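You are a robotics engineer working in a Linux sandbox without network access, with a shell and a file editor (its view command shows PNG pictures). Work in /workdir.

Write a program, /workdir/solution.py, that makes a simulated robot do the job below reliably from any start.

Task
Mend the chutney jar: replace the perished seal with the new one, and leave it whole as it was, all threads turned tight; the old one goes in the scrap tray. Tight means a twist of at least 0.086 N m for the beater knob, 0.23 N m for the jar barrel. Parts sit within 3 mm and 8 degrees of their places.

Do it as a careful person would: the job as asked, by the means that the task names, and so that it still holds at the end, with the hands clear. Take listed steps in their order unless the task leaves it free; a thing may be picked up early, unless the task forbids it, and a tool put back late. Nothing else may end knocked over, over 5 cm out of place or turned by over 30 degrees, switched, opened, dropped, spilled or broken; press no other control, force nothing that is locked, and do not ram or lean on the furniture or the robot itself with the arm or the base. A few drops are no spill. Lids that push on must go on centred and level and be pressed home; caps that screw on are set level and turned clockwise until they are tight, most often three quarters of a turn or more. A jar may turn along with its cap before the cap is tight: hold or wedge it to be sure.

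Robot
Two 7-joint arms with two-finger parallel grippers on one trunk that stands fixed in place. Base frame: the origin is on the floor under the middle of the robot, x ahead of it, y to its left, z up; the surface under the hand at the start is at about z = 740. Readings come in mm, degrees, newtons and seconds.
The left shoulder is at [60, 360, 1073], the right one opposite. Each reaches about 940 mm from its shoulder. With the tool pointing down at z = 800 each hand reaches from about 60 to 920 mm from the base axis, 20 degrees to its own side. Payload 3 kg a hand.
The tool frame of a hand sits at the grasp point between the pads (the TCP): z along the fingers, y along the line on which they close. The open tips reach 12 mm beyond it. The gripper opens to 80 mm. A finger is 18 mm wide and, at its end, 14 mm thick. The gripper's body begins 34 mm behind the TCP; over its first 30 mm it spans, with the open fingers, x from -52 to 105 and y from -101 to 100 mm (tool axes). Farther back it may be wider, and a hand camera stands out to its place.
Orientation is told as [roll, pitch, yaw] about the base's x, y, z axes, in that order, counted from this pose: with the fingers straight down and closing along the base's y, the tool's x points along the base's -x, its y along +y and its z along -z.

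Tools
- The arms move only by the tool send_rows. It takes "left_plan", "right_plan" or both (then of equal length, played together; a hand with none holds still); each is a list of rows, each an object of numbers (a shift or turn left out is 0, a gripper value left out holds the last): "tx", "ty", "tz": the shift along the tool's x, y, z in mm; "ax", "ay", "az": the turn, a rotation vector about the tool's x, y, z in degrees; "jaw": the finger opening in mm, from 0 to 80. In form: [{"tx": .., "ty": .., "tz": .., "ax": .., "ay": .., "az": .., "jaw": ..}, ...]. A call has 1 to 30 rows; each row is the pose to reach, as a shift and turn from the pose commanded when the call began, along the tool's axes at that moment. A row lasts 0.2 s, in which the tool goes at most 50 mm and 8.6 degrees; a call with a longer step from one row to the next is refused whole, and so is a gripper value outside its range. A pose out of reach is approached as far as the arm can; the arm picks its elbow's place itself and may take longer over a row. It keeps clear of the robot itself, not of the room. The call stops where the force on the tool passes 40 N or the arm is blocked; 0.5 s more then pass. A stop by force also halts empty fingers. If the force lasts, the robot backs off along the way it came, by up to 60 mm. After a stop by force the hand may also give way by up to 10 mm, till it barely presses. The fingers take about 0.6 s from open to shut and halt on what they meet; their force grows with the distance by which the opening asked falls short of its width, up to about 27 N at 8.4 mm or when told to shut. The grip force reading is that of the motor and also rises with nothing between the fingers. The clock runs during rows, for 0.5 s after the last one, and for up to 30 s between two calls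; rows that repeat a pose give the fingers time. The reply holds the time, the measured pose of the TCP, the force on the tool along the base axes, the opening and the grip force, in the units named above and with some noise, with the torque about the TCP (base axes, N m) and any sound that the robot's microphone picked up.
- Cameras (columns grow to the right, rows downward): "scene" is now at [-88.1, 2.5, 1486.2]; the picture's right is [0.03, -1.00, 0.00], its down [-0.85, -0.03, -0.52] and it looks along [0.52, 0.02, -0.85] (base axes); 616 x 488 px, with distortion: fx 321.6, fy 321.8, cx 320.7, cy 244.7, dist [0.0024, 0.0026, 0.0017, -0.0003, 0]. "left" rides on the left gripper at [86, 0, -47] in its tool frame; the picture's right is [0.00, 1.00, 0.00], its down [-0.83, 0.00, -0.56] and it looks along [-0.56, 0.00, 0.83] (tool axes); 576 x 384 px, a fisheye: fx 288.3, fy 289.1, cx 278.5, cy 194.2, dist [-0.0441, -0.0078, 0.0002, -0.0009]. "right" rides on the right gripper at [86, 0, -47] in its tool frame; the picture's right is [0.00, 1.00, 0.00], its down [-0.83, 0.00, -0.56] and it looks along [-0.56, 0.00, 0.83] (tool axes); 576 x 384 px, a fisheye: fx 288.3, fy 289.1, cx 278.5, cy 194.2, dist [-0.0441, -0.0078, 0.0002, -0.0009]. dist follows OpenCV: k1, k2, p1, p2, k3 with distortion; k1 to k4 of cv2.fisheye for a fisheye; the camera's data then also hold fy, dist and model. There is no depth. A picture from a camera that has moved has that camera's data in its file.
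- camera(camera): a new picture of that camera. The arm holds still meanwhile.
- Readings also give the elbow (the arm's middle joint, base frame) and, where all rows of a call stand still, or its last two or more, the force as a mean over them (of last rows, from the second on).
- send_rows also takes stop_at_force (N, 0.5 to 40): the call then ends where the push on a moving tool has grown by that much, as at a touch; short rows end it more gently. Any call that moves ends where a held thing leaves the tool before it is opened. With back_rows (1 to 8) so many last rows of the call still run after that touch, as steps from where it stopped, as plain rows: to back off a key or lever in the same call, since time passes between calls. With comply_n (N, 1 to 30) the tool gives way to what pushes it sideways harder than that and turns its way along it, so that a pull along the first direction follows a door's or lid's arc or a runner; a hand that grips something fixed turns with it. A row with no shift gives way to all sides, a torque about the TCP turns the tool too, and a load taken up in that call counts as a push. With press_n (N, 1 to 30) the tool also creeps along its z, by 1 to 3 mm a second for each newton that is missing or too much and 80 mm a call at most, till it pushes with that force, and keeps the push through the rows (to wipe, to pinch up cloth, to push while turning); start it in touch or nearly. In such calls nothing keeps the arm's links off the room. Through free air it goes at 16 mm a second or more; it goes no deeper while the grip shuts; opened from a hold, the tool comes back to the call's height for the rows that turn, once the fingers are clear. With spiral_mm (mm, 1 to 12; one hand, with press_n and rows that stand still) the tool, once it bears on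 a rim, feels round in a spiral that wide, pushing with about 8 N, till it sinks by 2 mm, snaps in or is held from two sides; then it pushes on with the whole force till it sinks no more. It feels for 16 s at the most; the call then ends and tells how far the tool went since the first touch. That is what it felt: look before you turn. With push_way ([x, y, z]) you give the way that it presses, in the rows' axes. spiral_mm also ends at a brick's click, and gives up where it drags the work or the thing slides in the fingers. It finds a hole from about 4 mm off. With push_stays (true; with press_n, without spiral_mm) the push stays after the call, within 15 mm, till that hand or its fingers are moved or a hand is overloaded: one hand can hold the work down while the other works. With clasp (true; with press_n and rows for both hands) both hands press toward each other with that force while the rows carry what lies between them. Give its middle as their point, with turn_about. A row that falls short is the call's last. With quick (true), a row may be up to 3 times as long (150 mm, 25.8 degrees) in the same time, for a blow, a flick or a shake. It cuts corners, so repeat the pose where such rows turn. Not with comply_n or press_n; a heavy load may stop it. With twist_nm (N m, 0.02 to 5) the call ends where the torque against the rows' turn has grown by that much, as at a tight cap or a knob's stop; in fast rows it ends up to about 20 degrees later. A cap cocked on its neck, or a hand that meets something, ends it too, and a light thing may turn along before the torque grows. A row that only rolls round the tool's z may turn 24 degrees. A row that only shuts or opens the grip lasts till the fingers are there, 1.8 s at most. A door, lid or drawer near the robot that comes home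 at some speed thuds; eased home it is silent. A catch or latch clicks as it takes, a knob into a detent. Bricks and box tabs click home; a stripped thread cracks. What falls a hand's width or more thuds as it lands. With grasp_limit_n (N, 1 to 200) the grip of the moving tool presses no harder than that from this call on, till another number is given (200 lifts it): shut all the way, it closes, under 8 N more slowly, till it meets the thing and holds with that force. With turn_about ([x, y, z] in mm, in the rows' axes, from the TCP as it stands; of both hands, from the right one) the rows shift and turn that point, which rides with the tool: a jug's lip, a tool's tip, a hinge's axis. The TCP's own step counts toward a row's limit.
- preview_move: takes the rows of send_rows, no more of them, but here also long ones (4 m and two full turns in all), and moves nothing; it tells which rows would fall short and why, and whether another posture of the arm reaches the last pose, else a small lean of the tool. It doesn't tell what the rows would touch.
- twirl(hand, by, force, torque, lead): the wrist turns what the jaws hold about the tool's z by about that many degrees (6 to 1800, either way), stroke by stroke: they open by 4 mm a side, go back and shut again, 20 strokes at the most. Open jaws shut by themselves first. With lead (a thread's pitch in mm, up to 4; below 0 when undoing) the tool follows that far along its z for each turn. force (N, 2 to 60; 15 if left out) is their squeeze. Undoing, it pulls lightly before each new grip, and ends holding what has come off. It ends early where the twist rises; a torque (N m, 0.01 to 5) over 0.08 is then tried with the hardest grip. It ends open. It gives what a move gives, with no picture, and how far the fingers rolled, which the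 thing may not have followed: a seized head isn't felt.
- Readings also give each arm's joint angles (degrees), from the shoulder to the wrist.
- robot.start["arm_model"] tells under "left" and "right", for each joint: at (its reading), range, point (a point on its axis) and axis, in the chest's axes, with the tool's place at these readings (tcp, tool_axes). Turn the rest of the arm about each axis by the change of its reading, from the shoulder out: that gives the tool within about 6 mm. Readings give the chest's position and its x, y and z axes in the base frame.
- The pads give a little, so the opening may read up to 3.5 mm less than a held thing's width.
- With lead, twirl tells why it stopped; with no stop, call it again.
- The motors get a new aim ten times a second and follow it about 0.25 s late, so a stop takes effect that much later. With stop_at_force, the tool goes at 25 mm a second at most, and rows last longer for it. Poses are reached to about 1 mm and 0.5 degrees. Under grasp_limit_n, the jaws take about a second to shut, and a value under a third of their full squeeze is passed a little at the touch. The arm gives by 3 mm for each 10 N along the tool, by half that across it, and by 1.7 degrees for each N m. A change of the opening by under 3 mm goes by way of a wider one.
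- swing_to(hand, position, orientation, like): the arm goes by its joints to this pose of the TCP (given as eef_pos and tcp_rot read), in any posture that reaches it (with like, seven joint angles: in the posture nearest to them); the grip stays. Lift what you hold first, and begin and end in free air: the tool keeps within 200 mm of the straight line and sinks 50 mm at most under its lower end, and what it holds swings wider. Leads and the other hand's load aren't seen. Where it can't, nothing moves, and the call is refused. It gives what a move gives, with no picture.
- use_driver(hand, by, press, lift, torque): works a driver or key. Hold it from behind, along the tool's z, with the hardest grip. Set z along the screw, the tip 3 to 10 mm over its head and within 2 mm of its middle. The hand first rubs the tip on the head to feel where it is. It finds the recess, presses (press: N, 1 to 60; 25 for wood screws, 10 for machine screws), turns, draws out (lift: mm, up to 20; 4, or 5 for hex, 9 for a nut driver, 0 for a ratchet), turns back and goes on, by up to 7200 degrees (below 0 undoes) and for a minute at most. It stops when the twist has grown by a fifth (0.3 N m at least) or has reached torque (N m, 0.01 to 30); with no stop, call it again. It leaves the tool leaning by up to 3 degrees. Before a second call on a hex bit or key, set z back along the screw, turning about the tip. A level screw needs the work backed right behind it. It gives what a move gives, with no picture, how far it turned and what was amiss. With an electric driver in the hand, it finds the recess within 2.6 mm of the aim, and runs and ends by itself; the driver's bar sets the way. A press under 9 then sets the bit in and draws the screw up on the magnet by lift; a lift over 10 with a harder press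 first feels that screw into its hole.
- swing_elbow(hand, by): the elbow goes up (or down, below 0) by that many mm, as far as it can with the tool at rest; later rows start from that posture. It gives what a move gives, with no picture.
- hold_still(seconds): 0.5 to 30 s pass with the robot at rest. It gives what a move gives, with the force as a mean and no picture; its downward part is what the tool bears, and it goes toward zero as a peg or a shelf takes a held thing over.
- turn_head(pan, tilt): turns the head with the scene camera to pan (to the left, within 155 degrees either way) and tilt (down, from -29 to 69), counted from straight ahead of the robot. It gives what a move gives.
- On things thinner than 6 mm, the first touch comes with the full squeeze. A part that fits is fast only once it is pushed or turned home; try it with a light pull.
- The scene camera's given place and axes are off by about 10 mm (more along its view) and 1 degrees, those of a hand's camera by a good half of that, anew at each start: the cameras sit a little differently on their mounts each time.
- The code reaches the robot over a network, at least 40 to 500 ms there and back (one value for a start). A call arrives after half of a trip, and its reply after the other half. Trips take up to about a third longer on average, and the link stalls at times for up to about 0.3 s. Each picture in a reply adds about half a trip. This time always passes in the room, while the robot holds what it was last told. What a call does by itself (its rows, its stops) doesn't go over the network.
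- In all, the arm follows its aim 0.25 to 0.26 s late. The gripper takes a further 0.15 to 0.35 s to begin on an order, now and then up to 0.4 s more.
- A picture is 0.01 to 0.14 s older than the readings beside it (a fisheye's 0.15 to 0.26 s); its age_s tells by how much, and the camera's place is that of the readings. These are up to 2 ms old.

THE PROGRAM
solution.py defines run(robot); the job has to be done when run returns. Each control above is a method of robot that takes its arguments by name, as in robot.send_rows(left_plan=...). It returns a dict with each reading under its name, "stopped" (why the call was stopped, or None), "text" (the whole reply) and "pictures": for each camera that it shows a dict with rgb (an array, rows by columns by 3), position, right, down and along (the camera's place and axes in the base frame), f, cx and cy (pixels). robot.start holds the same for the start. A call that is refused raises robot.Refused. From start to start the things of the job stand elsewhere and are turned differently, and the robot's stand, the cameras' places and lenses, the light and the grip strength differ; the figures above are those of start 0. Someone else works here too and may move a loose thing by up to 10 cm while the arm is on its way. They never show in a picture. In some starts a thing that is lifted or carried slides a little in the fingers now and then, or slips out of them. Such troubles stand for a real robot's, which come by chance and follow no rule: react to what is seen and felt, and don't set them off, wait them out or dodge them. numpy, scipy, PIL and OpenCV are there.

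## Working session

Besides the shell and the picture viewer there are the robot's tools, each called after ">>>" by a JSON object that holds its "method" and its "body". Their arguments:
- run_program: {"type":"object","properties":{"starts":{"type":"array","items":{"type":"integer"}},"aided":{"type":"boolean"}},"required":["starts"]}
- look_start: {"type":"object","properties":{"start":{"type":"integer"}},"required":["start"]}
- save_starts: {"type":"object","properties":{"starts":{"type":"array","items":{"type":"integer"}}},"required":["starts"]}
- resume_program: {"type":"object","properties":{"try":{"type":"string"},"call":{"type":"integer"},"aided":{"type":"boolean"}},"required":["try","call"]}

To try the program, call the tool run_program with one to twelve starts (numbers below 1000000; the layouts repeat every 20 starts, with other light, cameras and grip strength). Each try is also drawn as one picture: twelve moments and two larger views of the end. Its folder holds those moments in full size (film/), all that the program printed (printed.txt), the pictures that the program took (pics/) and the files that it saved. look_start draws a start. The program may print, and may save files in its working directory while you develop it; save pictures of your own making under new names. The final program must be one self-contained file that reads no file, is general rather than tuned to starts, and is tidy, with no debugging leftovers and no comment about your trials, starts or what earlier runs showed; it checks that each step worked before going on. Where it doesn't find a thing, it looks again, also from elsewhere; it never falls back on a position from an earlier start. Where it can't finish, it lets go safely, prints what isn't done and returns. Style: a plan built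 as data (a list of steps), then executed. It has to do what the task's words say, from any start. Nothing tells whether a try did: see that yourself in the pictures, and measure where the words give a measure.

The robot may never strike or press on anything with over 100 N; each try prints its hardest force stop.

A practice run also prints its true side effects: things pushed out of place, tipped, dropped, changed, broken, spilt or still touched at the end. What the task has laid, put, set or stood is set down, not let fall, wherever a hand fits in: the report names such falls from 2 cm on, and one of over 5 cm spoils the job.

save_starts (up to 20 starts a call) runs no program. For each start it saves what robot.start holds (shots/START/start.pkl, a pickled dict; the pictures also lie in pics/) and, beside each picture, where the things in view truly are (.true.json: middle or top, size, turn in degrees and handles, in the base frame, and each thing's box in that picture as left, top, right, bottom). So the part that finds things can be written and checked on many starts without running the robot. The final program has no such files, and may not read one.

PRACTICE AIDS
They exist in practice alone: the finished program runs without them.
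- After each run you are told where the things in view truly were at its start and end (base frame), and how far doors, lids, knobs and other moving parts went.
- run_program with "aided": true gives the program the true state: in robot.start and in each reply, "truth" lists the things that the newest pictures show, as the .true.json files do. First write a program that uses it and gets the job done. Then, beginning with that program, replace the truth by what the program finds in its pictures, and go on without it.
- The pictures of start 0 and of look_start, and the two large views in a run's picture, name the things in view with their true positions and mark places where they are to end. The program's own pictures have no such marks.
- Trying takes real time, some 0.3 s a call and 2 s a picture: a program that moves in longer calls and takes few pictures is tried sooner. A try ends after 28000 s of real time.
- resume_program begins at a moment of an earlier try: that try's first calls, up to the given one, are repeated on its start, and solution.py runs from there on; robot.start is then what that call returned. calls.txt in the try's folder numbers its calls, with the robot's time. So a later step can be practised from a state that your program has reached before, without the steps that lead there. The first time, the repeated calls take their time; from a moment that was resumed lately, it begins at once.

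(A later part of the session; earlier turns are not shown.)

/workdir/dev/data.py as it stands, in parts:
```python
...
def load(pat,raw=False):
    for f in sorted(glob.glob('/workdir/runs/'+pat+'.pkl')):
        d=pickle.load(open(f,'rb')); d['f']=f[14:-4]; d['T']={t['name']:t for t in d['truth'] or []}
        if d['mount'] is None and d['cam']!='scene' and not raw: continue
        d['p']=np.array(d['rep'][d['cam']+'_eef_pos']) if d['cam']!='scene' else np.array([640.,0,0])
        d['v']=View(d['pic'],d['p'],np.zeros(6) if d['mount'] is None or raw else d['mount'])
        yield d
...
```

```bash
cd /workdir && sed -n 36,120p runs/017_start13/log.txt | cut -c1-220
```

```text
>>> pull off the lid
      TRUTH jar holder[412,97,754]y-132t0 jar foot[408,100,790]y-132t0 new seal[523,405,760]y-103t0 jar barrel[412,97,822]y-132t0 tney jar lid[412,97,879]y-132t0 spares board[523,405,751]y-103t0  jar leaflet[794,309,873]
30  r  t 41.3 p [411.0,96.8,935.4] r [0.2,-0.2,-0.4] F [0.9,0.0,0.5] Tz 0.01 w 79.9 0.0
31  r  t 42.5 p [411.1,96.7,935.1] r [0.1,-0.2,0.1] F [-0.4,-0.1,0.0] Tz 0.02 w 79.9 0.1
32 camera right jar
   search 8 [411.33  96.53 859.  ] 0.77
   FOUND jar [411.33  96.53 859.  ]
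33  r  t 44.8 p [411.6,98.0,934.9] r [0.2,0.2,-167.9] F [0.5,1.0,-0.2] Tz -0.01 w 79.9 0.0
34  r  t 46.1 p [411.7,97.7,934.9] r [0.2,0.1,-168.5] F [0.4,-0.4,0.2] Tz 0.01 w 79.9 0.1
35 camera right opp_jar7
36  r  t 48.4 p [411.6,95.9,935.2] r [0.2,0.2,10.9] F [0.8,0.7,-0.3] Tz 0.02 w 79.9 0.0
37  r  t 49.7 p [411.4,95.9,934.9] r [0.1,0.2,11.5] F [-0.2,-0.4,0.0] Tz -0.01 w 79.9 0.0
38 camera right opp_jar7
39  r  t 50.8 p [411.5,97.0,934.9] r [0.1,0.3,-0.2] F [-0.5,-0.2,0.5] Tz 0.01 w 79.9 0.0
40  r  t 51.5 p [411.5,97.0,935.1] r [0.1,0.3,-0.1] F [0.0,0.3,0.3] Tz -0.02 w 79.9 0.1
41  r  t 53.1 p [412.0,96.6,935.2] r [-0.1,0.0,111.8] F [0.2,-0.7,0.4] Tz -0.03 w 44.3 0.1
42 swing l  t 56.1 p [375.8,189.2,894.5] r [-0.8,82.0,110.5] F [-0.5,-0.2,-1.0] Tz -0.01 w 80.1 0.2
43  l {stop_: 8} t 59.7 p [382.1,169.8,822.3] r [-1.3,82.0,109.9] F [0.1,-0.1,-0.3] Tz -0.02 w 80.1 0.2
44  l {stop_: 8} t 63.1 p [408.0,106.0,812.2] r [-1.0,82.0,110.2] F [-0.1,-0.3,0.8] Tz 0.01 w 80.1 0.0
45  l  t 64.8 p [408.0,106.0,812.2] r [-0.8,81.9,110.5] F [-0.3,-0.9,0.3] Tz -0.02 w 67.2 25.6
46  r  t 65.5 p [411.9,96.8,935.2] r [-0.1,0.0,111.2] F [-0.2,0.0,-0.5] Tz -0.01 w 44.3 0.0
47  r {stop_: 5} t 68.3 p [412.2,97.0,892.7] r [-0.1,0.0,111.2] F [0.9,0.6,-0.9] Tz 0.01 w 44.3 0.0
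48  r  t 69.2 p [411.1,96.8,891.7] r [-0.1,0.0,111.2] F [-0.4,0.1,0.2] Tz 0.01 w 44.3 0.1
49  r  t 70.6 p [411.3,96.9,891.7] r [-0.1,0.0,111.2] F [0.8,0.7,0.7] Tz 0.03 w 20.5 26.4
50  r  t 72.4 p [410.6,96.4,903.3] r [-0.1,0.0,111.2] F [0.2,1.0,0.8] Tz 0.01 w 20.5 26.0 heard=pop
51  r  t 73.9 p [410.5,96.5,903.1] r [-0.1,0.0,111.2] F [-0.5,0.3,-0.2] Tz 0.02 w 20.5 26.1
52  r {stop_: 8} t 74.7 p [410.6,96.8,907.1] r [-0.1,0.0,111.2] F [0.3,-0.8,-0.2] Tz -0.02 w 20.5 25.9
53  r  t 75.7 p [411.0,96.1,921.5] r [-0.1,0.0,111.2] F [-0.2,-0.8,-0.3] Tz -0.01 w 20.5 25.6
54  l  t 76.8 p [408.0,106.1,812.1] r [-0.1,81.9,111.1] F [-0.2,0.9,-0.9] Tz -0.02 w 79.9 0.0
55  l  t 78.3 p [380.5,179.5,822.3] r [-0.1,81.9,111.2] F [0.0,0.2,0.1] Tz 0.02 w 79.9 0.0
56  l  t 80.0 p [381.6,178.2,892.5] r [-0.2,81.9,111.0] F [0.2,0.5,0.7] Tz -0.03 w 79.9 0.0
57 swing l  t 83.3 p [430.5,380.3,1080.4] r [-0.1,0.0,-0.2] F [-1.2,0.1,0.3] Tz -0.03 w 79.9 0.1
   SPOT lid [400. 252. 740.]
58  r  t 85.2 p [400.0,236.7,917.0] r [0.2,0.1,10.4] F [-0.6,0.4,0.0] Tz -0.01 w 20.5 26.0 REACH
>>>   the right hand did not get through: out of reach
      TRUTH jar holder[412,97,754]y-132t0 jar foot[408,100,790]y-133t0 new seal[523,405,760]y-103t0 jar barrel[412,97,822]y-133t0 tney jar lid[400,237,904]y127t0 spares board[523,405,751]y-103t0  jar leaflet[794,309,873]
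59  r  t 86.0 p [400.5,236.7,916.7] r [0.1,0.1,10.5] F [0.2,0.0,0.0] Tz 0.0 w 20.5 25.6
60  l  t 87.5 p [430.0,379.5,1079.8] r [-0.1,0.1,-0.1] F [-0.1,0.0,0.9] Tz 0.05 w 79.9 0.0
   SPOT lid [400. 252. 740.]
61  r  t 88.3 p [400.4,237.5,916.5] r [0.1,0.1,10.0] F [0.3,-0.8,-0.4] Tz 0.02 w 20.5 26.3 REACH
>>>   the right hand did not get through: out of reach
      TRUTH jar holder[412,97,754]y-132t0 jar foot[408,100,790]y-133t0 new seal[523,405,760]y-103t0 jar barrel[412,97,822]y-133t0 tney jar lid[400,238,904]y126t0 spares board[523,405,751]y-103t0  jar leaflet[794,309,873]
62  r  t 89.1 p [400.4,237.5,916.6] r [0.1,0.1,10.0] F [0.0,0.4,0.6] Tz -0.01 w 20.5 26.0
63  l  t 89.8 p [430.0,379.5,1080.0] r [-0.1,0.1,-0.1] F [0.5,-0.5,0.5] Tz 0.0 w 79.9 0.0
   SPOT lid [400. 252. 740.]
64  r  t 90.6 p [400.4,237.5,916.6] r [0.1,0.1,10.0] F [-1.1,0.2,-0.6] Tz -0.02 w 20.5 25.6 REACH
>>>   the right hand did not get through: out of reach
      TRUTH jar holder[412,97,754]y-132t0 jar foot[408,100,790]y-133t0 new seal[523,405,760]y-103t0 jar barrel[412,97,822]y-133t0 tney jar lid[400,238,904]y126t0 spares board[523,405,751]y-103t0  jar leaflet[794,309,873]
65  r  t 91.4 p [400.0,237.6,916.6] r [0.1,0.2,10.0] F [-0.3,0.1,-0.6] Tz 0.03 w 20.5 25.6
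66  l  t 92.1 p [430.0,379.5,1080.0] r [-0.1,0.1,-0.1] F [0.3,0.1,-0.8] Tz -0.02 w 79.9 0.0
   SPOT lid [400. 252. 740.]
67  r  t 92.9 p [400.5,237.4,917.0] r [0.1,0.1,10.0] F [0.6,0.1,0.2] Tz 0.01 w 20.5 26.1 REACH
>>>   the right hand did not get through: out of reach
      TRUTH jar holder[412,97,754]y-132t0 jar foot[408,100,790]y-133t0 new seal[523,405,760]y-103t0 jar barrel[412,97,822]y-133t0 tney jar lid[400,237,904]y126t0 spares board[523,405,751]y-103t0  jar leaflet[794,309,873]
68  r  t 93.7 p [400.5,237.4,917.0] r [0.1,0.1,10.0] F [-0.4,0.2,0.4] Tz -0.02 w 20.5 25.8
69  l  t 94.5 p [430.0,379.5,1080.0] r [-0.1,0.1,-0.1] F [0.1,0.7,0.0] Tz 0.03 w 79.9 0.1
   SPOT lid [400. 252. 740.]
70  r  t 95.2 p [400.5,237.4,917.0] r [0.1,0.1,10.0] F [-0.1,0.0,-0.6] Tz -0.03 w 20.5 26.2 REACH
>>>   the right hand did not get through: out of reach
      TRUTH jar holder[412,97,754]y-132t0 jar foot[408,100,790]y-133t0 new seal[523,405,760]y-103t0 jar barrel[412,97,822]y-133t0 tney jar lid[400,237,904]y126t0 spares board[523,405,751]y-103t0  jar leaflet[794,309,873]
71  r  t 97.0 p [408.8,95.2,925.6] r [0.0,-0.1,0.2] F [-0.8,0.1,-0.8] Tz -0.01 w 20.5 26.2
72  r  t 98.2 p [408.8,95.3,925.5] r [-0.2,0.0,0.2] F [-0.1,-0.5,0.2] Tz -0.01 w 20.5 26.1
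73 camera right jar_held
   search 8 [410.63  96.92 778.  ] 0.68
   FOUND jar [410.63  96.92 778.  ]
74  r  t 99.8 p [410.9,96.5,925.9] r [-0.2,0.3,111.4] F [-1.3,-0.3,-0.5] Tz 0.0 w 43.5 0.0
75 swing l  t 103.0 p [374.7,188.8,895.0] r [1.2,82.1,112.3] F [-0.7,0.3,0.6] Tz -0.01 w 79.9 0.1
76  l {stop_: 8} t 106.6 p [380.6,171.1,821.7] r [0.8,82.2,111.8] F [0.2,-0.3,0.5] Tz 0.0 w 79.9 0.0
77  l {stop_: 8} t 110.0 p [407.2,106.5,812.4] r [1.1,82.1,112.1] F [0.2,-0.4,0.3] Tz 0.01 w 79.9 0.0
78  l  t 111.6 p [407.2,106.4,812.4] r [1.1,82.1,112.1] F [-0.4,0.1,-0.2] Tz 0.03 w 67.2 26.1
79  r  t 112.4 p [410.0,97.5,925.9] r [-0.2,0.2,111.2] F [0.6,-0.6,0.8] Tz -0.03 w 43.5 0.0
80  r {stop_: 5} t 114.8 p [410.1,96.5,892.8] r [-0.2,0.2,111.2] F [-0.6,0.2,-0.5] Tz -0.02 w 43.5 0.0
81  r  t 115.7 p [411.2,97.8,891.7] r [0.3,0.1,111.2] F [-0.9,-0.4,-0.3] Tz -0.01 w 43.5 0.0
82  r  t 116.7 p [410.3,96.4,892.0] r [-0.1,-0.1,111.2] F [0.3,-0.7,0.6] Tz 0.01 w 43.5 0.1
83  r  t 117.7 p [409.9,97.5,891.8] r [-0.1,-0.1,111.2] F [0.5,0.0,-0.2] Tz -0.01 w 43.5 0.0
84  r  t 119.3 p [410.2,97.4,892.5] r [-0.1,-0.1,111.2] F [0.9,-0.3,1.8] Tz -0.02 w 20.7 26.4
85  r  t 121.1 p [411.0,97.2,903.8] r [-0.1,-0.1,111.2] F [-0.6,0.1,-0.1] Tz 0.03 w 20.7 25.9
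86  r  t 122.6 p [410.9,97.2,903.6] r [-0.1,-0.1,111.2] F [0.8,-0.1,-0.3] Tz -0.02 w 20.7 25.9
87  r {stop_: 8} t 123.4 p [410.9,97.1,907.5] r [-0.1,-0.1,111.2] F [-0.3,-0.5,-1.0] Tz 0.0 w 20.7 26.3
88  r  t 124.4 p [410.6,96.9,922.0] r [-0.1,-0.1,111.1] F [0.2,0.0,0.5] Tz 0.02 w 20.7 26.2
89  l  t 125.5 p [407.2,106.4,812.4] r [1.1,82.1,112.1] F [-0.2,0.1,0.5] Tz 0.01 w 80.0 0.2
90  l  t 126.9 p [378.3,180.9,821.7] r [1.2,82.1,112.3] F [0.7,0.5,0.2] Tz -0.03 w 80.0 0.1
91  l  t 128.0 p [378.0,180.6,892.2] r [1.4,82.0,112.5] F [-0.3,-0.3,0.5] Tz -0.01 w 80.0 0.2
92 swing l  t 131.2 p [430.0,379.6,1080.2] r [0.1,0.0,0.1] F [0.4,-0.4,0.0] Tz 0.03 w 80.0 0.0
   SPOT lid [400. 252. 740.]
```

View /workdir/runs/017_start13/film.png

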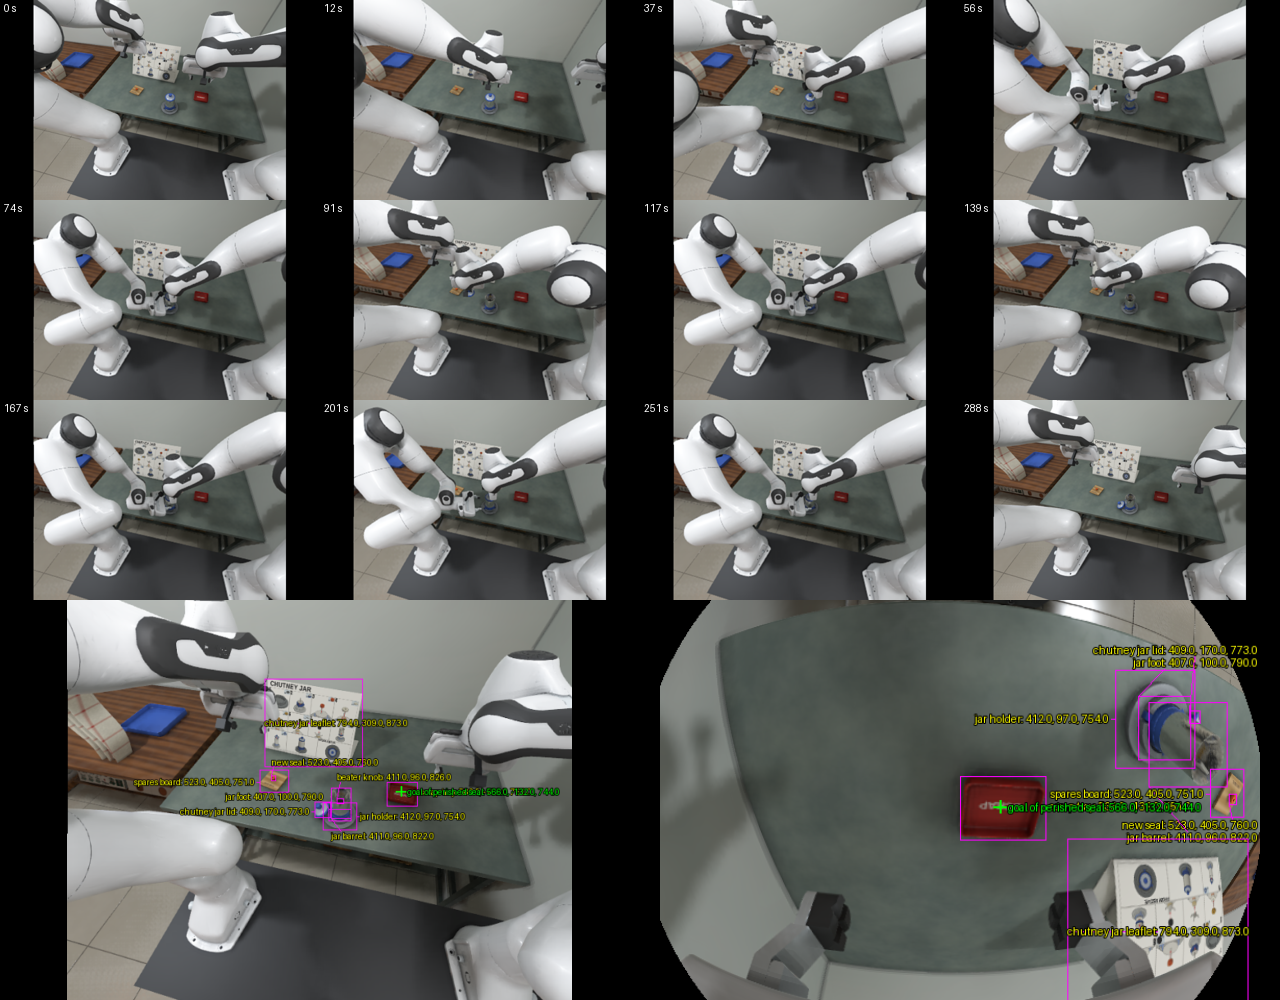

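```bash
cd /workdir && sed -n 1,36p runs/017_start13/log.txt | cut -c1-200; tail -8 runs/017_start13/log.txt | cut -c1-260; tail -5 runs/017_start13/calls.txt | cut -c1-400
```

```text
>>> survey
      TRUTH jar holder[412,97,754]y-132t0 jar foot[408,100,790]y-132t0 new seal[523,405,760]y-103t0 jar barrel[412,97,822]y-132t0 tney jar lid[412,97,879]y-132t0 spares board[523,405,751]y-103t0  jar 
1  r  t 1.3 p [406.3,-58.1,1070.7] r [0.0,0.0,0.0] F [-0.3,0.5,0.0] Tz 0.01 w 79.9 0.0
2  r  t 3.6 p [431.0,-379.6,1079.8] r [0.2,0.0,0.1] F [-0.2,-0.3,-0.2] Tz -0.04 w 79.9 0.0
3  l  t 4.4 p [531.1,373.4,1062.2] r [0.0,0.0,0.0] F [-0.1,-0.4,0.1] Tz 0.0 w 80.1 0.0
4  l  t 5.6 p [430.2,379.5,1078.3] r [0.0,-0.2,0.0] F [1.0,1.7,-0.2] Tz 0.02 w 80.1 0.1
5 camera scene 
>>> calibrate
      TRUTH jar holder[412,97,754]y-132t0 jar foot[408,100,790]y-132t0 new seal[523,405,760]y-103t0 jar barrel[412,97,822]y-132t0 tney jar lid[412,97,879]y-132t0 spares board[523,405,751]y-103t0  jar 
6  l  t 8.6 p [398.0,96.5,1000.1] r [0.0,0.0,0.0] F [-0.6,0.1,-0.4] Tz 0.01 w 80.1 0.1
7  l  t 9.7 p [398.1,96.6,1000.1] r [0.0,0.0,0.0] F [-0.2,-0.5,-0.3] Tz 0.03 w 80.1 0.0
8 camera left 
9  l  t 12.2 p [405.8,94.7,999.6] r [0.0,0.0,0.0] F [-0.6,-0.1,0.8] Tz 0.01 w 80.1 0.1
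10 camera left 
11  l  t 14.2 p [405.1,95.2,923.5] r [-0.1,0.0,50.0] F [-0.4,0.2,-0.5] Tz 0.01 w 80.1 0.0
12 camera left 
13  l  t 16.2 p [404.9,94.4,924.4] r [0.0,-0.2,-39.8] F [-0.1,-0.1,-0.6] Tz 0.02 w 80.1 0.1
14 camera left 
15  l  t 18.3 p [405.2,93.7,925.0] r [0.1,-0.1,-130.0] F [-0.1,-0.3,0.2] Tz 0.01 w 80.1 0.0
16 camera left 
   fit [ 2.15  2.7   8.19  0.02 -0.03  0.  ] [411.9   96.74 859.  ] 2.2851781476870956
17  l  t 21.6 p [404.4,95.3,979.4] r [0.1,-0.1,-130.0] F [-0.3,-0.6,-0.4] Tz -0.02 w 80.1 0.1
18  l  t 23.8 p [428.0,380.4,1080.7] r [-0.1,-0.1,0.3] F [-0.3,-0.1,-0.7] Tz -0.03 w 80.1 0.0
19  r  t 27.5 p [410.2,95.9,999.8] r [0.0,0.0,0.0] F [-0.5,0.3,0.3] Tz -0.01 w 79.9 0.0
20  r  t 28.7 p [410.3,95.9,999.9] r [0.0,0.0,0.0] F [0.7,0.1,-0.7] Tz 0.01 w 79.9 0.0
21 camera right 
22  r  t 31.1 p [416.6,95.1,1000.0] r [0.0,0.0,0.0] F [0.3,-0.6,0.1] Tz 0.01 w 79.9 0.0
23 camera right 
24  r  t 33.2 p [418.1,95.6,924.6] r [-0.1,-0.1,-50.0] F [-0.8,0.2,0.2] Tz 0.01 w 79.9 0.2
25 camera right 
26  r  t 35.2 p [417.4,95.6,925.1] r [0.0,-0.2,40.0] F [0.6,-0.2,-0.3] Tz 0.02 w 79.9 0.1
27 camera right 
28  r  t 37.2 p [417.7,95.4,925.3] r [-0.2,0.0,129.9] F [0.2,0.5,0.3] Tz 0.03 w 79.9 0.1
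29 camera right 
   fit [ 0.76 -2.27 -8.26 -0.33  0.09  0.05] [411.57  96.61 859.  ] 0.6947953300894327
>>> pull off the lid
   SPOT lid [400. 252. 740.]
210  r  t 283.8 p [402.2,235.8,917.6] r [-0.1,-0.5,11.1] F [-0.1,0.0,-0.1] Tz 0.03 w 20.7 26.2 REACH
>>>   the right hand did not get through: out of reach
      TRUTH jar holder[412,97,754]y-132t0 jar foot[407,100,790]y-133t0 new seal[523,405,760]y-103t0 jar barrel[411,96,822]y-133t0 tney jar lid[402,236,906]y118t0 spares board[523,405,751]y-103t0  jar leaflet[794,309,873]y-95t0 scrap tray[566,-132,751]y-92t0 wi
>>> Not done: pull off the lid, unscrew the barrel, unscrew the knob, lift off the beater, lift off the thrust washer, lift off the nylon washer, scrap the perished seal, slide on the new seal, slide on the nylon washer, slide on the thrust washer, slide on th
      TRUTH jar holder[412,97,754]y-132t0 jar foot[407,100,790]y-133t0 new seal[523,405,760]y-103t0 jar barrel[411,96,822]y-133t0 tney jar lid[402,236,906]y118t0 spares board[523,405,751]y-103t0  jar leaflet[794,309,873]y-95t0 scrap tray[566,-132,751]y-92t0 wi
211  r  t 284.6 p [401.8,236.4,928.0] r [-0.1,-0.5,11.1] F [0.2,0.6,-0.3] Tz -0.03 w 20.7 26.6 REACH
212  r  t 287.8 p [420.3,-212.3,1036.5] r [0.5,0.5,3.1] F [-0.7,0.4,0.3] Tz -0.01 w 80.0 0.0 heard=thud STOP row 14 the arm was blocked (forearm on something outside)
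208 282.3 s send_rows
209 283.0 s send_rows
210 283.8 s send_rows
211 284.6 s send_rows
212 287.8 s send_rows
```

```bash
cd /workdir && cat > tmp/e1.py <<'E'
import pickle,glob,numpy as np,sys
for s in sys.argv[1:]:
    print('==',s)
    for f in sorted(glob.glob(f'/workdir/runs/{s}/*.pkl')):
        if 'opp' in f: continue
        d=pickle.load(open(f,'rb')); r=d['rep']; h=d['cam']
        if h=='scene': continue
        print(f.split('/')[-1][:14].ljust(14),h[0],np.round(r[h+'_eef_pos']).astype(int),round(r[h+'_tcp_rot'][2]),'elb',np.round(r[h+'_elbow']).astype(int),np.round(r[h+'_joint angles']).astype(int))
E
python3 tmp/e1.py 017_start13 017_start2 | head -90
```

```text
== 017_start13
008_.pkl       l [ 398   97 1000] 0 elb [  37  327 1397] [ 12 -17  26 146  10  49  31]
010_.pkl       l [ 406   95 1000] 0 elb [  45  329 1398] [ 12 -15  26 145   9  49  31]
012_.pkl       l [405  95 924] 50 elb [  90  313 1393] [  5  -6  33 149   5  36  84]
014_.pkl       l [405  94 924] -40 elb [  96  316 1394] [ 11  -5  27 149   4  36  -5]
016_.pkl       l [405  94 925] -130 elb [  98  317 1396] [ 17  -5  21 149   3  36 -95]
021_.pkl       r [ 410   96 1000] 0 elb [ 150 -265 1368] [ 36   9  17 118  -4  53  55]
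023_.pkl       r [ 417   95 1000] 0 elb [ 154 -266 1373] [ 35  10  17 117  -4  53  54]
025_.pkl       r [418  96 925] -50 elb [ 177 -239 1351] [ 41  17  11 120  -5  44 105]
027_.pkl       r [417  96 925] 40 elb [ 191 -249 1351] [ 29  18  23 120 -10  44  19]
029_.pkl       r [418  95 925] 130 elb [ 203 -260 1349] [ 19  19  34 120 -15  45 -68]
032_jar.pkl    r [411  97 935] 0 elb [ 174 -245 1356] [ 36  15  16 121  -6  44  57]
073_jar_held.p r [409  95 926] 0 elb [ 170 -237 1358] [ 44  16   9 121  -4  44  55]
108_jar_held.p r [408  96 925] 0 elb [ 164 -235 1358] [ 47  15   6 121  -3  43  55]
143_jar_held.p r [410  96 926] 0 elb [ 160 -230 1355] [ 51  15   1 121  -1  43  53]
178_jar_held.p r [409  97 923] 0 elb [ 156 -225 1354] [ 56  16  -4 122   1  43  52]
== 017_start2
008_.pkl       l [ 725  -37 1001] 0 elb [ 318  222 1213] [26 50 10 54 -8 77 34]
010_.pkl       l [ 723  -41 1000] 0 elb [ 319  217 1216] [26 50 10 54 -8 77 34]
012_.pkl       l [722 -44 924] 50 elb [ 320  206 1199] [30 52  2 60 -2 68 82]
014_.pkl       l [722 -43 924] -40 elb [ 329  226 1201] [ 22  53  16  60 -13  68  -3]
016_.pkl       l [722 -43 925] -130 elb [ 340  242 1190] [ 15  56  28  59 -25  70 -89]
021_.pkl       r [ 763  -70 1002] 0 elb [ 326 -265 1236] [17 45 10 62 -7 74 25]
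023_.pkl       r [ 760  -67 1001] 0 elb [ 325 -265 1241] [17 44 10 63 -7 73 26]
025_.pkl       r [759 -68 926] -50 elb [ 326 -253 1228] [22 47  1 69 -1 64 73]
027_.pkl       r [758 -67 926] 40 elb [ 337 -277 1225] [ 12  48  16  69 -13  64 -12]
029_.pkl       r [759 -68 926] 130 elb [ 345 -302 1216] [  4  51  29  68 -24  66 -96]
032_jar.pkl    r [762 -69 935] 0 elb [ 335 -268 1227] [16 48 10 67 -8 66 26]
065_jar.pkl    r [764 -69 926] 0 elb [ 336 -265 1221] [16 49 10 67 -8 65 26]
106_jar.pkl    r [760 -71 864] 0 elb [ 345 -267 1201] [ 15  53  11  69 -10  59  27]
211_jar.pkl    r [763 -71 863] 0 elb [ 347 -272 1195] [ 13  54  14  68 -13  60  28]
228_jar.pkl    r [764 -72 864] 0 elb [ 347 -269 1198] [ 14  54  13  68 -12  60  28]
246_jar.pkl    r [763 -70 864] 0 elb [ 347 -266 1199] [ 15  53  12  68 -11  59  28]
264_jar.pkl    r [764 -70 864] 0 elb [ 347 -265 1195] [ 15  54  11  68 -10  60  27]
282_tray_held. r [ 727 -283  874] 0 elb [ 309 -356 1283] [-3 35 11 98 -8 47 12]
284_tray_held. r [ 718 -288  874] 0 elb [ 303 -359 1292] [ -3  34  11 101  -8  46  11]
290_perished.p r [ 718 -287  808] 0 elb [ 327 -355 1258] [ -2  41   9 100  -9  40  12]
303_new.pkl    l [713 224 820] 0 elb [ 326  325 1266] [  6  40   7 100  -7  41  16]
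307_new.pkl    l [726 233 822] 0 elb [ 328  329 1256] [ 5 41  7 97 -6 42 14]
332_new.pkl    r [ 555 -112  803] 0 elb [ 274 -304 1312] [  8  29  17 125 -17  28  38]
352_jar_held.p r [762 -71 865] 0 elb [ 351 -279 1194] [ 11  54  17  69 -16  60  30]
365_nylon.pkl  r [ 757 -397  800] 0 elb [ 343 -410 1225] [-14  48  13  90 -14  44   5]
385_jar_held.p r [763 -70 862] 0 elb [ 350 -274 1195] [ 12  54  16  68 -15  60  30]
398_thrust.pkl r [602 -69 801] 60 elb [ 311 -312 1271] [  4  38  25 111 -26  36 -15]
416_jar_held.p r [761 -70 865] 0 elb [ 347 -276 1200] [ 12  53  15  69 -14  59  29]
430_beater.pkl r [ 618 -350  808] 0 elb [ 278 -388 1315] [-11  28  11 124 -11  29   8]
450_jar_held.p r [762 -68 864] 0 elb [ 350 -275 1195] [ 13  54  15  68 -14  60  29]
475_knob.pkl   r [ 615 -268  813] 0 elb [ 280 -360 1314] [ -4  28  13 124 -12  29  18]
493_jar_held.p r [762 -70 871] -162 elb [ 368 -326 1174] [  -4   61   44   67  -41   67 -159]
652_barrel.pkl r [607  55 883] 0 elb [ 281 -232 1278] [ 25  37  14  94 -11  50  44]
673_jar_held.p r [763 -70 924] -164 elb [ 356 -318 1199] [  -2   56   41   66  -35   70 -159]
727_lid.pkl    r [ 616 -168  834] 0 elb [ 273 -307 1316] [ 11  28   8 119  -6  34  23]
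747_jar_held.p r [764 -72 925] 0 elb [ 335 -262 1219] [17 49  8 67 -6 65 25]
760_jar_held.p r [763 -68 936] 0 elb [ 330 -263 1223] [18 48  8 67 -6 66 26]
```

```bash
cd /workdir && sed -n 379,445p runs/017_start5/log.txt | cut -c1-420
```

```text
>>> slide on the nylon washer
      TRUTH jar holder[641,-42,754]y-89t0 jar foot[637,-44,790]y-89t0 new seal[642,-44,792]y-115t0 jar barrel[483,-275,784]y99t0 tney jar lid[524,96,759]y158t0  jar leaflet[840,234,873]y-85t0 spares board[638,230,751]y-114t0 scrap tray[649,-307,751]y-87t0 hrust washer[757,-265,743]y-90t0 wire beater[484,-80,746]y-135t0 beater knob[484,5,749]y39t0 nylon washer[484,192,743]y-89t0 erished seal[646,-308,748]y-89t0
328  l  t 551.0 p [642.6,-43.2,980.5] r [0.1,0.1,0.0] F [-0.2,0.3,0.1] Tz -0.01 w 34.0 0.0
329  l  t 554.4 p [430.0,380.5,1080.3] r [-0.1,0.0,-0.1] F [-0.4,0.3,0.5] Tz 0.0 w 79.4 0.1
330  r  t 559.2 p [484.5,191.5,857.1] r [-0.4,0.1,0.0] F [-0.2,0.3,-0.8] Tz -0.03 w 80.1 0.1
331  r  t 562.0 p [483.4,190.7,798.8] r [-0.4,0.1,0.0] F [-0.6,0.1,-0.7] Tz -0.05 w 80.1 0.1
332 camera right nylon
   search 8 [483.55 191.8  740.  ] 0.86
   FOUND nylon washer [483.55 191.8  740.  ]
333  r  t 565.3 p [483.4,191.9,836.3] r [0.4,-0.2,-149.7] F [-0.2,0.7,0.2] Tz -0.03 w 80.1 0.1
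334  r  t 566.9 p [483.6,192.0,798.9] r [0.4,-0.2,-150.2] F [-0.3,0.7,0.2] Tz -0.02 w 80.1 0.2
335 camera right opp_nylon1
336  r  t 569.9 p [484.2,191.4,837.5] r [-0.2,0.4,29.2] F [0.6,-0.9,-0.2] Tz 0.02 w 80.1 0.0
337  r  t 571.5 p [483.8,191.2,797.4] r [-0.3,0.3,29.6] F [-0.4,0.8,-0.3] Tz -0.03 w 80.1 0.0
338 camera right opp_nylon1
339  r  t 573.6 p [484.3,191.2,836.4] r [-0.4,0.2,-0.2] F [0.1,-0.3,-0.9] Tz -0.03 w 80.1 0.0
340  r  t 574.6 p [484.2,191.9,798.5] r [-0.4,0.2,0.1] F [-0.6,1.0,0.5] Tz 0.0 w 80.1 0.0
341  r  t 576.2 p [484.0,191.6,797.9] r [-0.4,0.2,0.1] F [0.3,0.5,-0.4] Tz 0.03 w 41.9 0.1
342  r  t 577.3 p [484.0,191.6,797.9] r [-0.4,0.2,0.1] F [-0.5,0.0,0.0] Tz -0.01 w 41.9 0.1
343  r {stop_: 5} t 580.9 p [482.9,191.3,752.7] r [-0.4,0.2,0.1] F [0.2,0.8,0.5] Tz -0.02 w 41.9 0.1 STOP row 12 
>>>   the right hand did not get through: stopped in row 12 (right hand): the force on the tool changed by as much as was asked; the commanded pose now lies on the row's line, as far along as the tool got
      TRUTH jar holder[641,-42,754]y-89t0 jar foot[637,-44,790]y-89t0 new seal[642,-44,792]y-115t0 jar barrel[483,-275,784]y99t0 tney jar lid[524,96,759]y158t0  jar leaflet[840,234,873]y-85t0 spares board[638,230,751]y-114t0 scrap tray[649,-307,751]y-87t0 hrust washer[757,-265,743]y-90t0 wire beater[484,-80,746]y-135t0 beater knob[484,5,749]y39t0 nylon washer[484,192,743]y-89t0 erished seal[646,-308,748]y-89t0
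344  r  t 582.6 p [482.9,191.3,752.7] r [-0.4,0.2,0.1] F [-0.1,-0.6,0.5] Tz -0.05 w 44.2 0.0
345  l  t 583.6 p [430.0,379.9,1080.9] r [0.1,0.1,0.0] F [-0.2,-0.5,-0.3] Tz 0.01 w 79.4 0.1
346  r  t 585.6 p [483.3,191.2,800.0] r [-0.4,0.2,0.1] F [0.0,-0.3,0.6] Tz 0.0 w 44.2 0.0
347 camera right nylon
   search 8 [483.33 191.77 740.  ] 0.85
   FOUND nylon washer [483.33 191.77 740.  ]
348  r  t 588.7 p [483.1,191.7,839.5] r [0.2,-0.2,-150.0] F [0.0,0.1,0.9] Tz -0.03 w 44.2 0.1
349  r  t 590.3 p [482.5,190.9,800.9] r [0.3,-0.2,-150.6] F [-0.4,-0.4,-0.5] Tz 0.02 w 44.2 0.1
350 camera right opp_nylon1
351  r  t 593.3 p [482.8,191.2,840.2] r [-0.3,0.1,29.6] F [0.5,-1.1,-0.4] Tz 0.03 w 44.2 0.1
352  r  t 594.9 p [483.1,191.3,800.8] r [-0.2,0.1,29.6] F [0.0,-0.5,0.3] Tz 0.0 w 44.2 0.2
353 camera right opp_nylon1
354  r  t 597.0 p [483.4,191.4,840.7] r [-0.3,0.0,-0.3] F [-0.2,0.3,-0.6] Tz 0.01 w 44.2 0.1
355  r  t 598.0 p [482.3,192.6,801.5] r [-0.3,0.1,0.0] F [0.2,-0.3,0.3] Tz 0.02 w 44.2 0.0
356  r  t 599.0 p [482.3,191.7,801.4] r [-0.3,0.0,0.0] F [0.8,0.6,0.2] Tz 0.02 w 44.2 0.1
357  r {stop_: 5} t 602.2 p [482.9,191.0,753.0] r [-0.3,0.0,0.0] F [-0.9,0.8,-0.9] Tz -0.02 w 44.2 0.0
358  r  t 603.4 p [483.0,190.9,753.0] r [-0.3,0.0,0.0] F [-0.7,-0.6,0.2] Tz 0.01 w 44.2 0.0
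359  r  t 604.6 p [482.9,191.9,753.3] r [0.2,0.0,0.0] F [-0.9,-0.5,-1.0] Tz 0.03 w 44.2 0.0
360  r  t 606.0 p [482.9,191.9,753.3] r [0.2,0.0,0.0] F [0.5,-0.2,0.0] Tz 0.0 w 26.1 26.9
361  r {stop_: 8} t 607.3 p [483.5,191.9,764.6] r [0.2,0.0,0.0] F [0.1,-1.0,0.2] Tz -0.02 w 26.1 26.6
362  r  t 608.9 p [483.6,191.0,860.3] r [0.2,0.0,0.0] F [0.7,0.3,-0.2] Tz -0.01 w 26.1 26.8
363  r  t 612.2 p [639.8,-43.5,860.3] r [0.3,0.0,0.0] F [-0.5,0.7,0.7] Tz -0.03 w 26.1 26.8
364  r  t 613.5 p [640.8,-43.6,864.5] r [0.2,0.0,0.0] F [-0.6,-0.6,-0.8] Tz -0.02 w 26.1 26.9
365 camera right jar_held
   search 8 [641.95 -43.77 778.  ] 0.62
   FOUND jar [641.95 -43.77 778.  ]
366  r  t 615.0 p [640.8,-43.6,864.4] r [0.2,0.0,0.0] F [0.1,0.2,-0.4] Tz -0.04 w 26.1 27.2
367  r {stop_: 4} t 616.2 p [641.6,-43.4,854.7] r [0.2,0.0,0.0] F [-0.3,0.1,0.3] Tz -0.02 w 26.0 26.7
368  r {stop_: 3} t 617.7 p [641.8,-43.6,842.3] r [0.2,0.0,0.0] F [0.3,0.2,0.9] Tz -0.02 w 26.0 26.9
369  r {stop_: 2.5} t 620.3 p [641.5,-43.3,836.3] r [0.2,0.0,0.0] F [0.4,-0.5,0.5] Tz 0.03 w 26.0 27.6
   OFFERED nylon washer [0. 0.]
370  r {stop_: 5} t 622.0 p [641.4,-43.4,829.2] r [0.2,0.0,0.0] F [0.3,0.1,-0.1] Tz -0.01 w 26.0 27.2 STOP row 5 
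371  r {stop_: 2.5} t 623.4 p [641.4,-43.4,829.1] r [0.2,0.0,0.0] F [0.8,0.7,0.2] Tz 0.02 w 26.0 26.9 STOP row 3 
372  r {stop_: 6} t 628.7 p [641.5,-43.4,809.9] r [0.2,0.0,0.0] F [-1.2,-0.4,4.0] Tz 0.0 w 26.0 26.7
373  r  t 630.5 p [641.5,-43.4,809.9] r [0.2,0.0,0.0] F [-0.4,0.5,0.5] Tz 0.0 w 41.9 0.0
374  r  t 631.5 p [641.5,-43.5,813.1] r [0.2,0.0,0.0] F [-0.9,-0.5,0.0] Tz -0.01 w 41.9 0.0
375  r  t 632.5 p [641.3,-43.7,824.8] r [0.2,0.0,0.0] F [0.2,-0.5,0.4] Tz 0.0 w 41.9 0.1
376  r {stop_: 5} t 634.2 p [641.2,-43.8,810.1] r [0.2,0.0,0.0] F [0.0,-0.5,0.9] Tz 0.03 w 41.9 0.1
377  r  t 635.4 p [642.0,-43.8,809.6] r [-0.3,0.1,0.0] F [0.0,0.2,0.7] Tz 0.02 w 41.9 0.0
378  r  t 636.7 p [641.9,-43.8,809.7] r [-0.3,0.0,0.0] F [0.8,0.7,0.8] Tz -0.02 w 26.0 26.8
379  r  t 638.1 p [641.9,-43.8,809.7] r [-0.3,0.0,0.0] F [0.4,0.0,0.0] Tz -0.01 w 42.2 0.0
380  r  t 639.7 p [641.6,-43.7,859.2] r [-0.3,0.0,0.1] F [0.6,0.2,0.6] Tz 0.02 w 42.2 0.1
>>> slide on the thrust washer
      TRUTH jar holder[641,-42,754]y-89t0 jar foot[637,-43,790]y-88t0 new seal[642,-43,792]y-115t0 jar barrel[483,-275,784]y99t0 tney jar lid[524,96,759]y158t0  jar leaflet[840,234,873]y-85t0 spares board[638,230,751]y-114t0 scrap tray[649,-307,751]y-87t0 hrust washer[757,-265,743]y-90t0 wire beater[484,-80,746]y-135t0 beater knob[484,5,749]y39t0 nylon washer[642,-44,800]y-90t0 erished seal[646,-308,748]y-89t0
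381  r  t 641.9 p [757.6,-264.4,859.5] r [-0.1,0.1,0.1] F [0.2,0.8,-0.2] Tz 0.01 w 42.2 0.1
```

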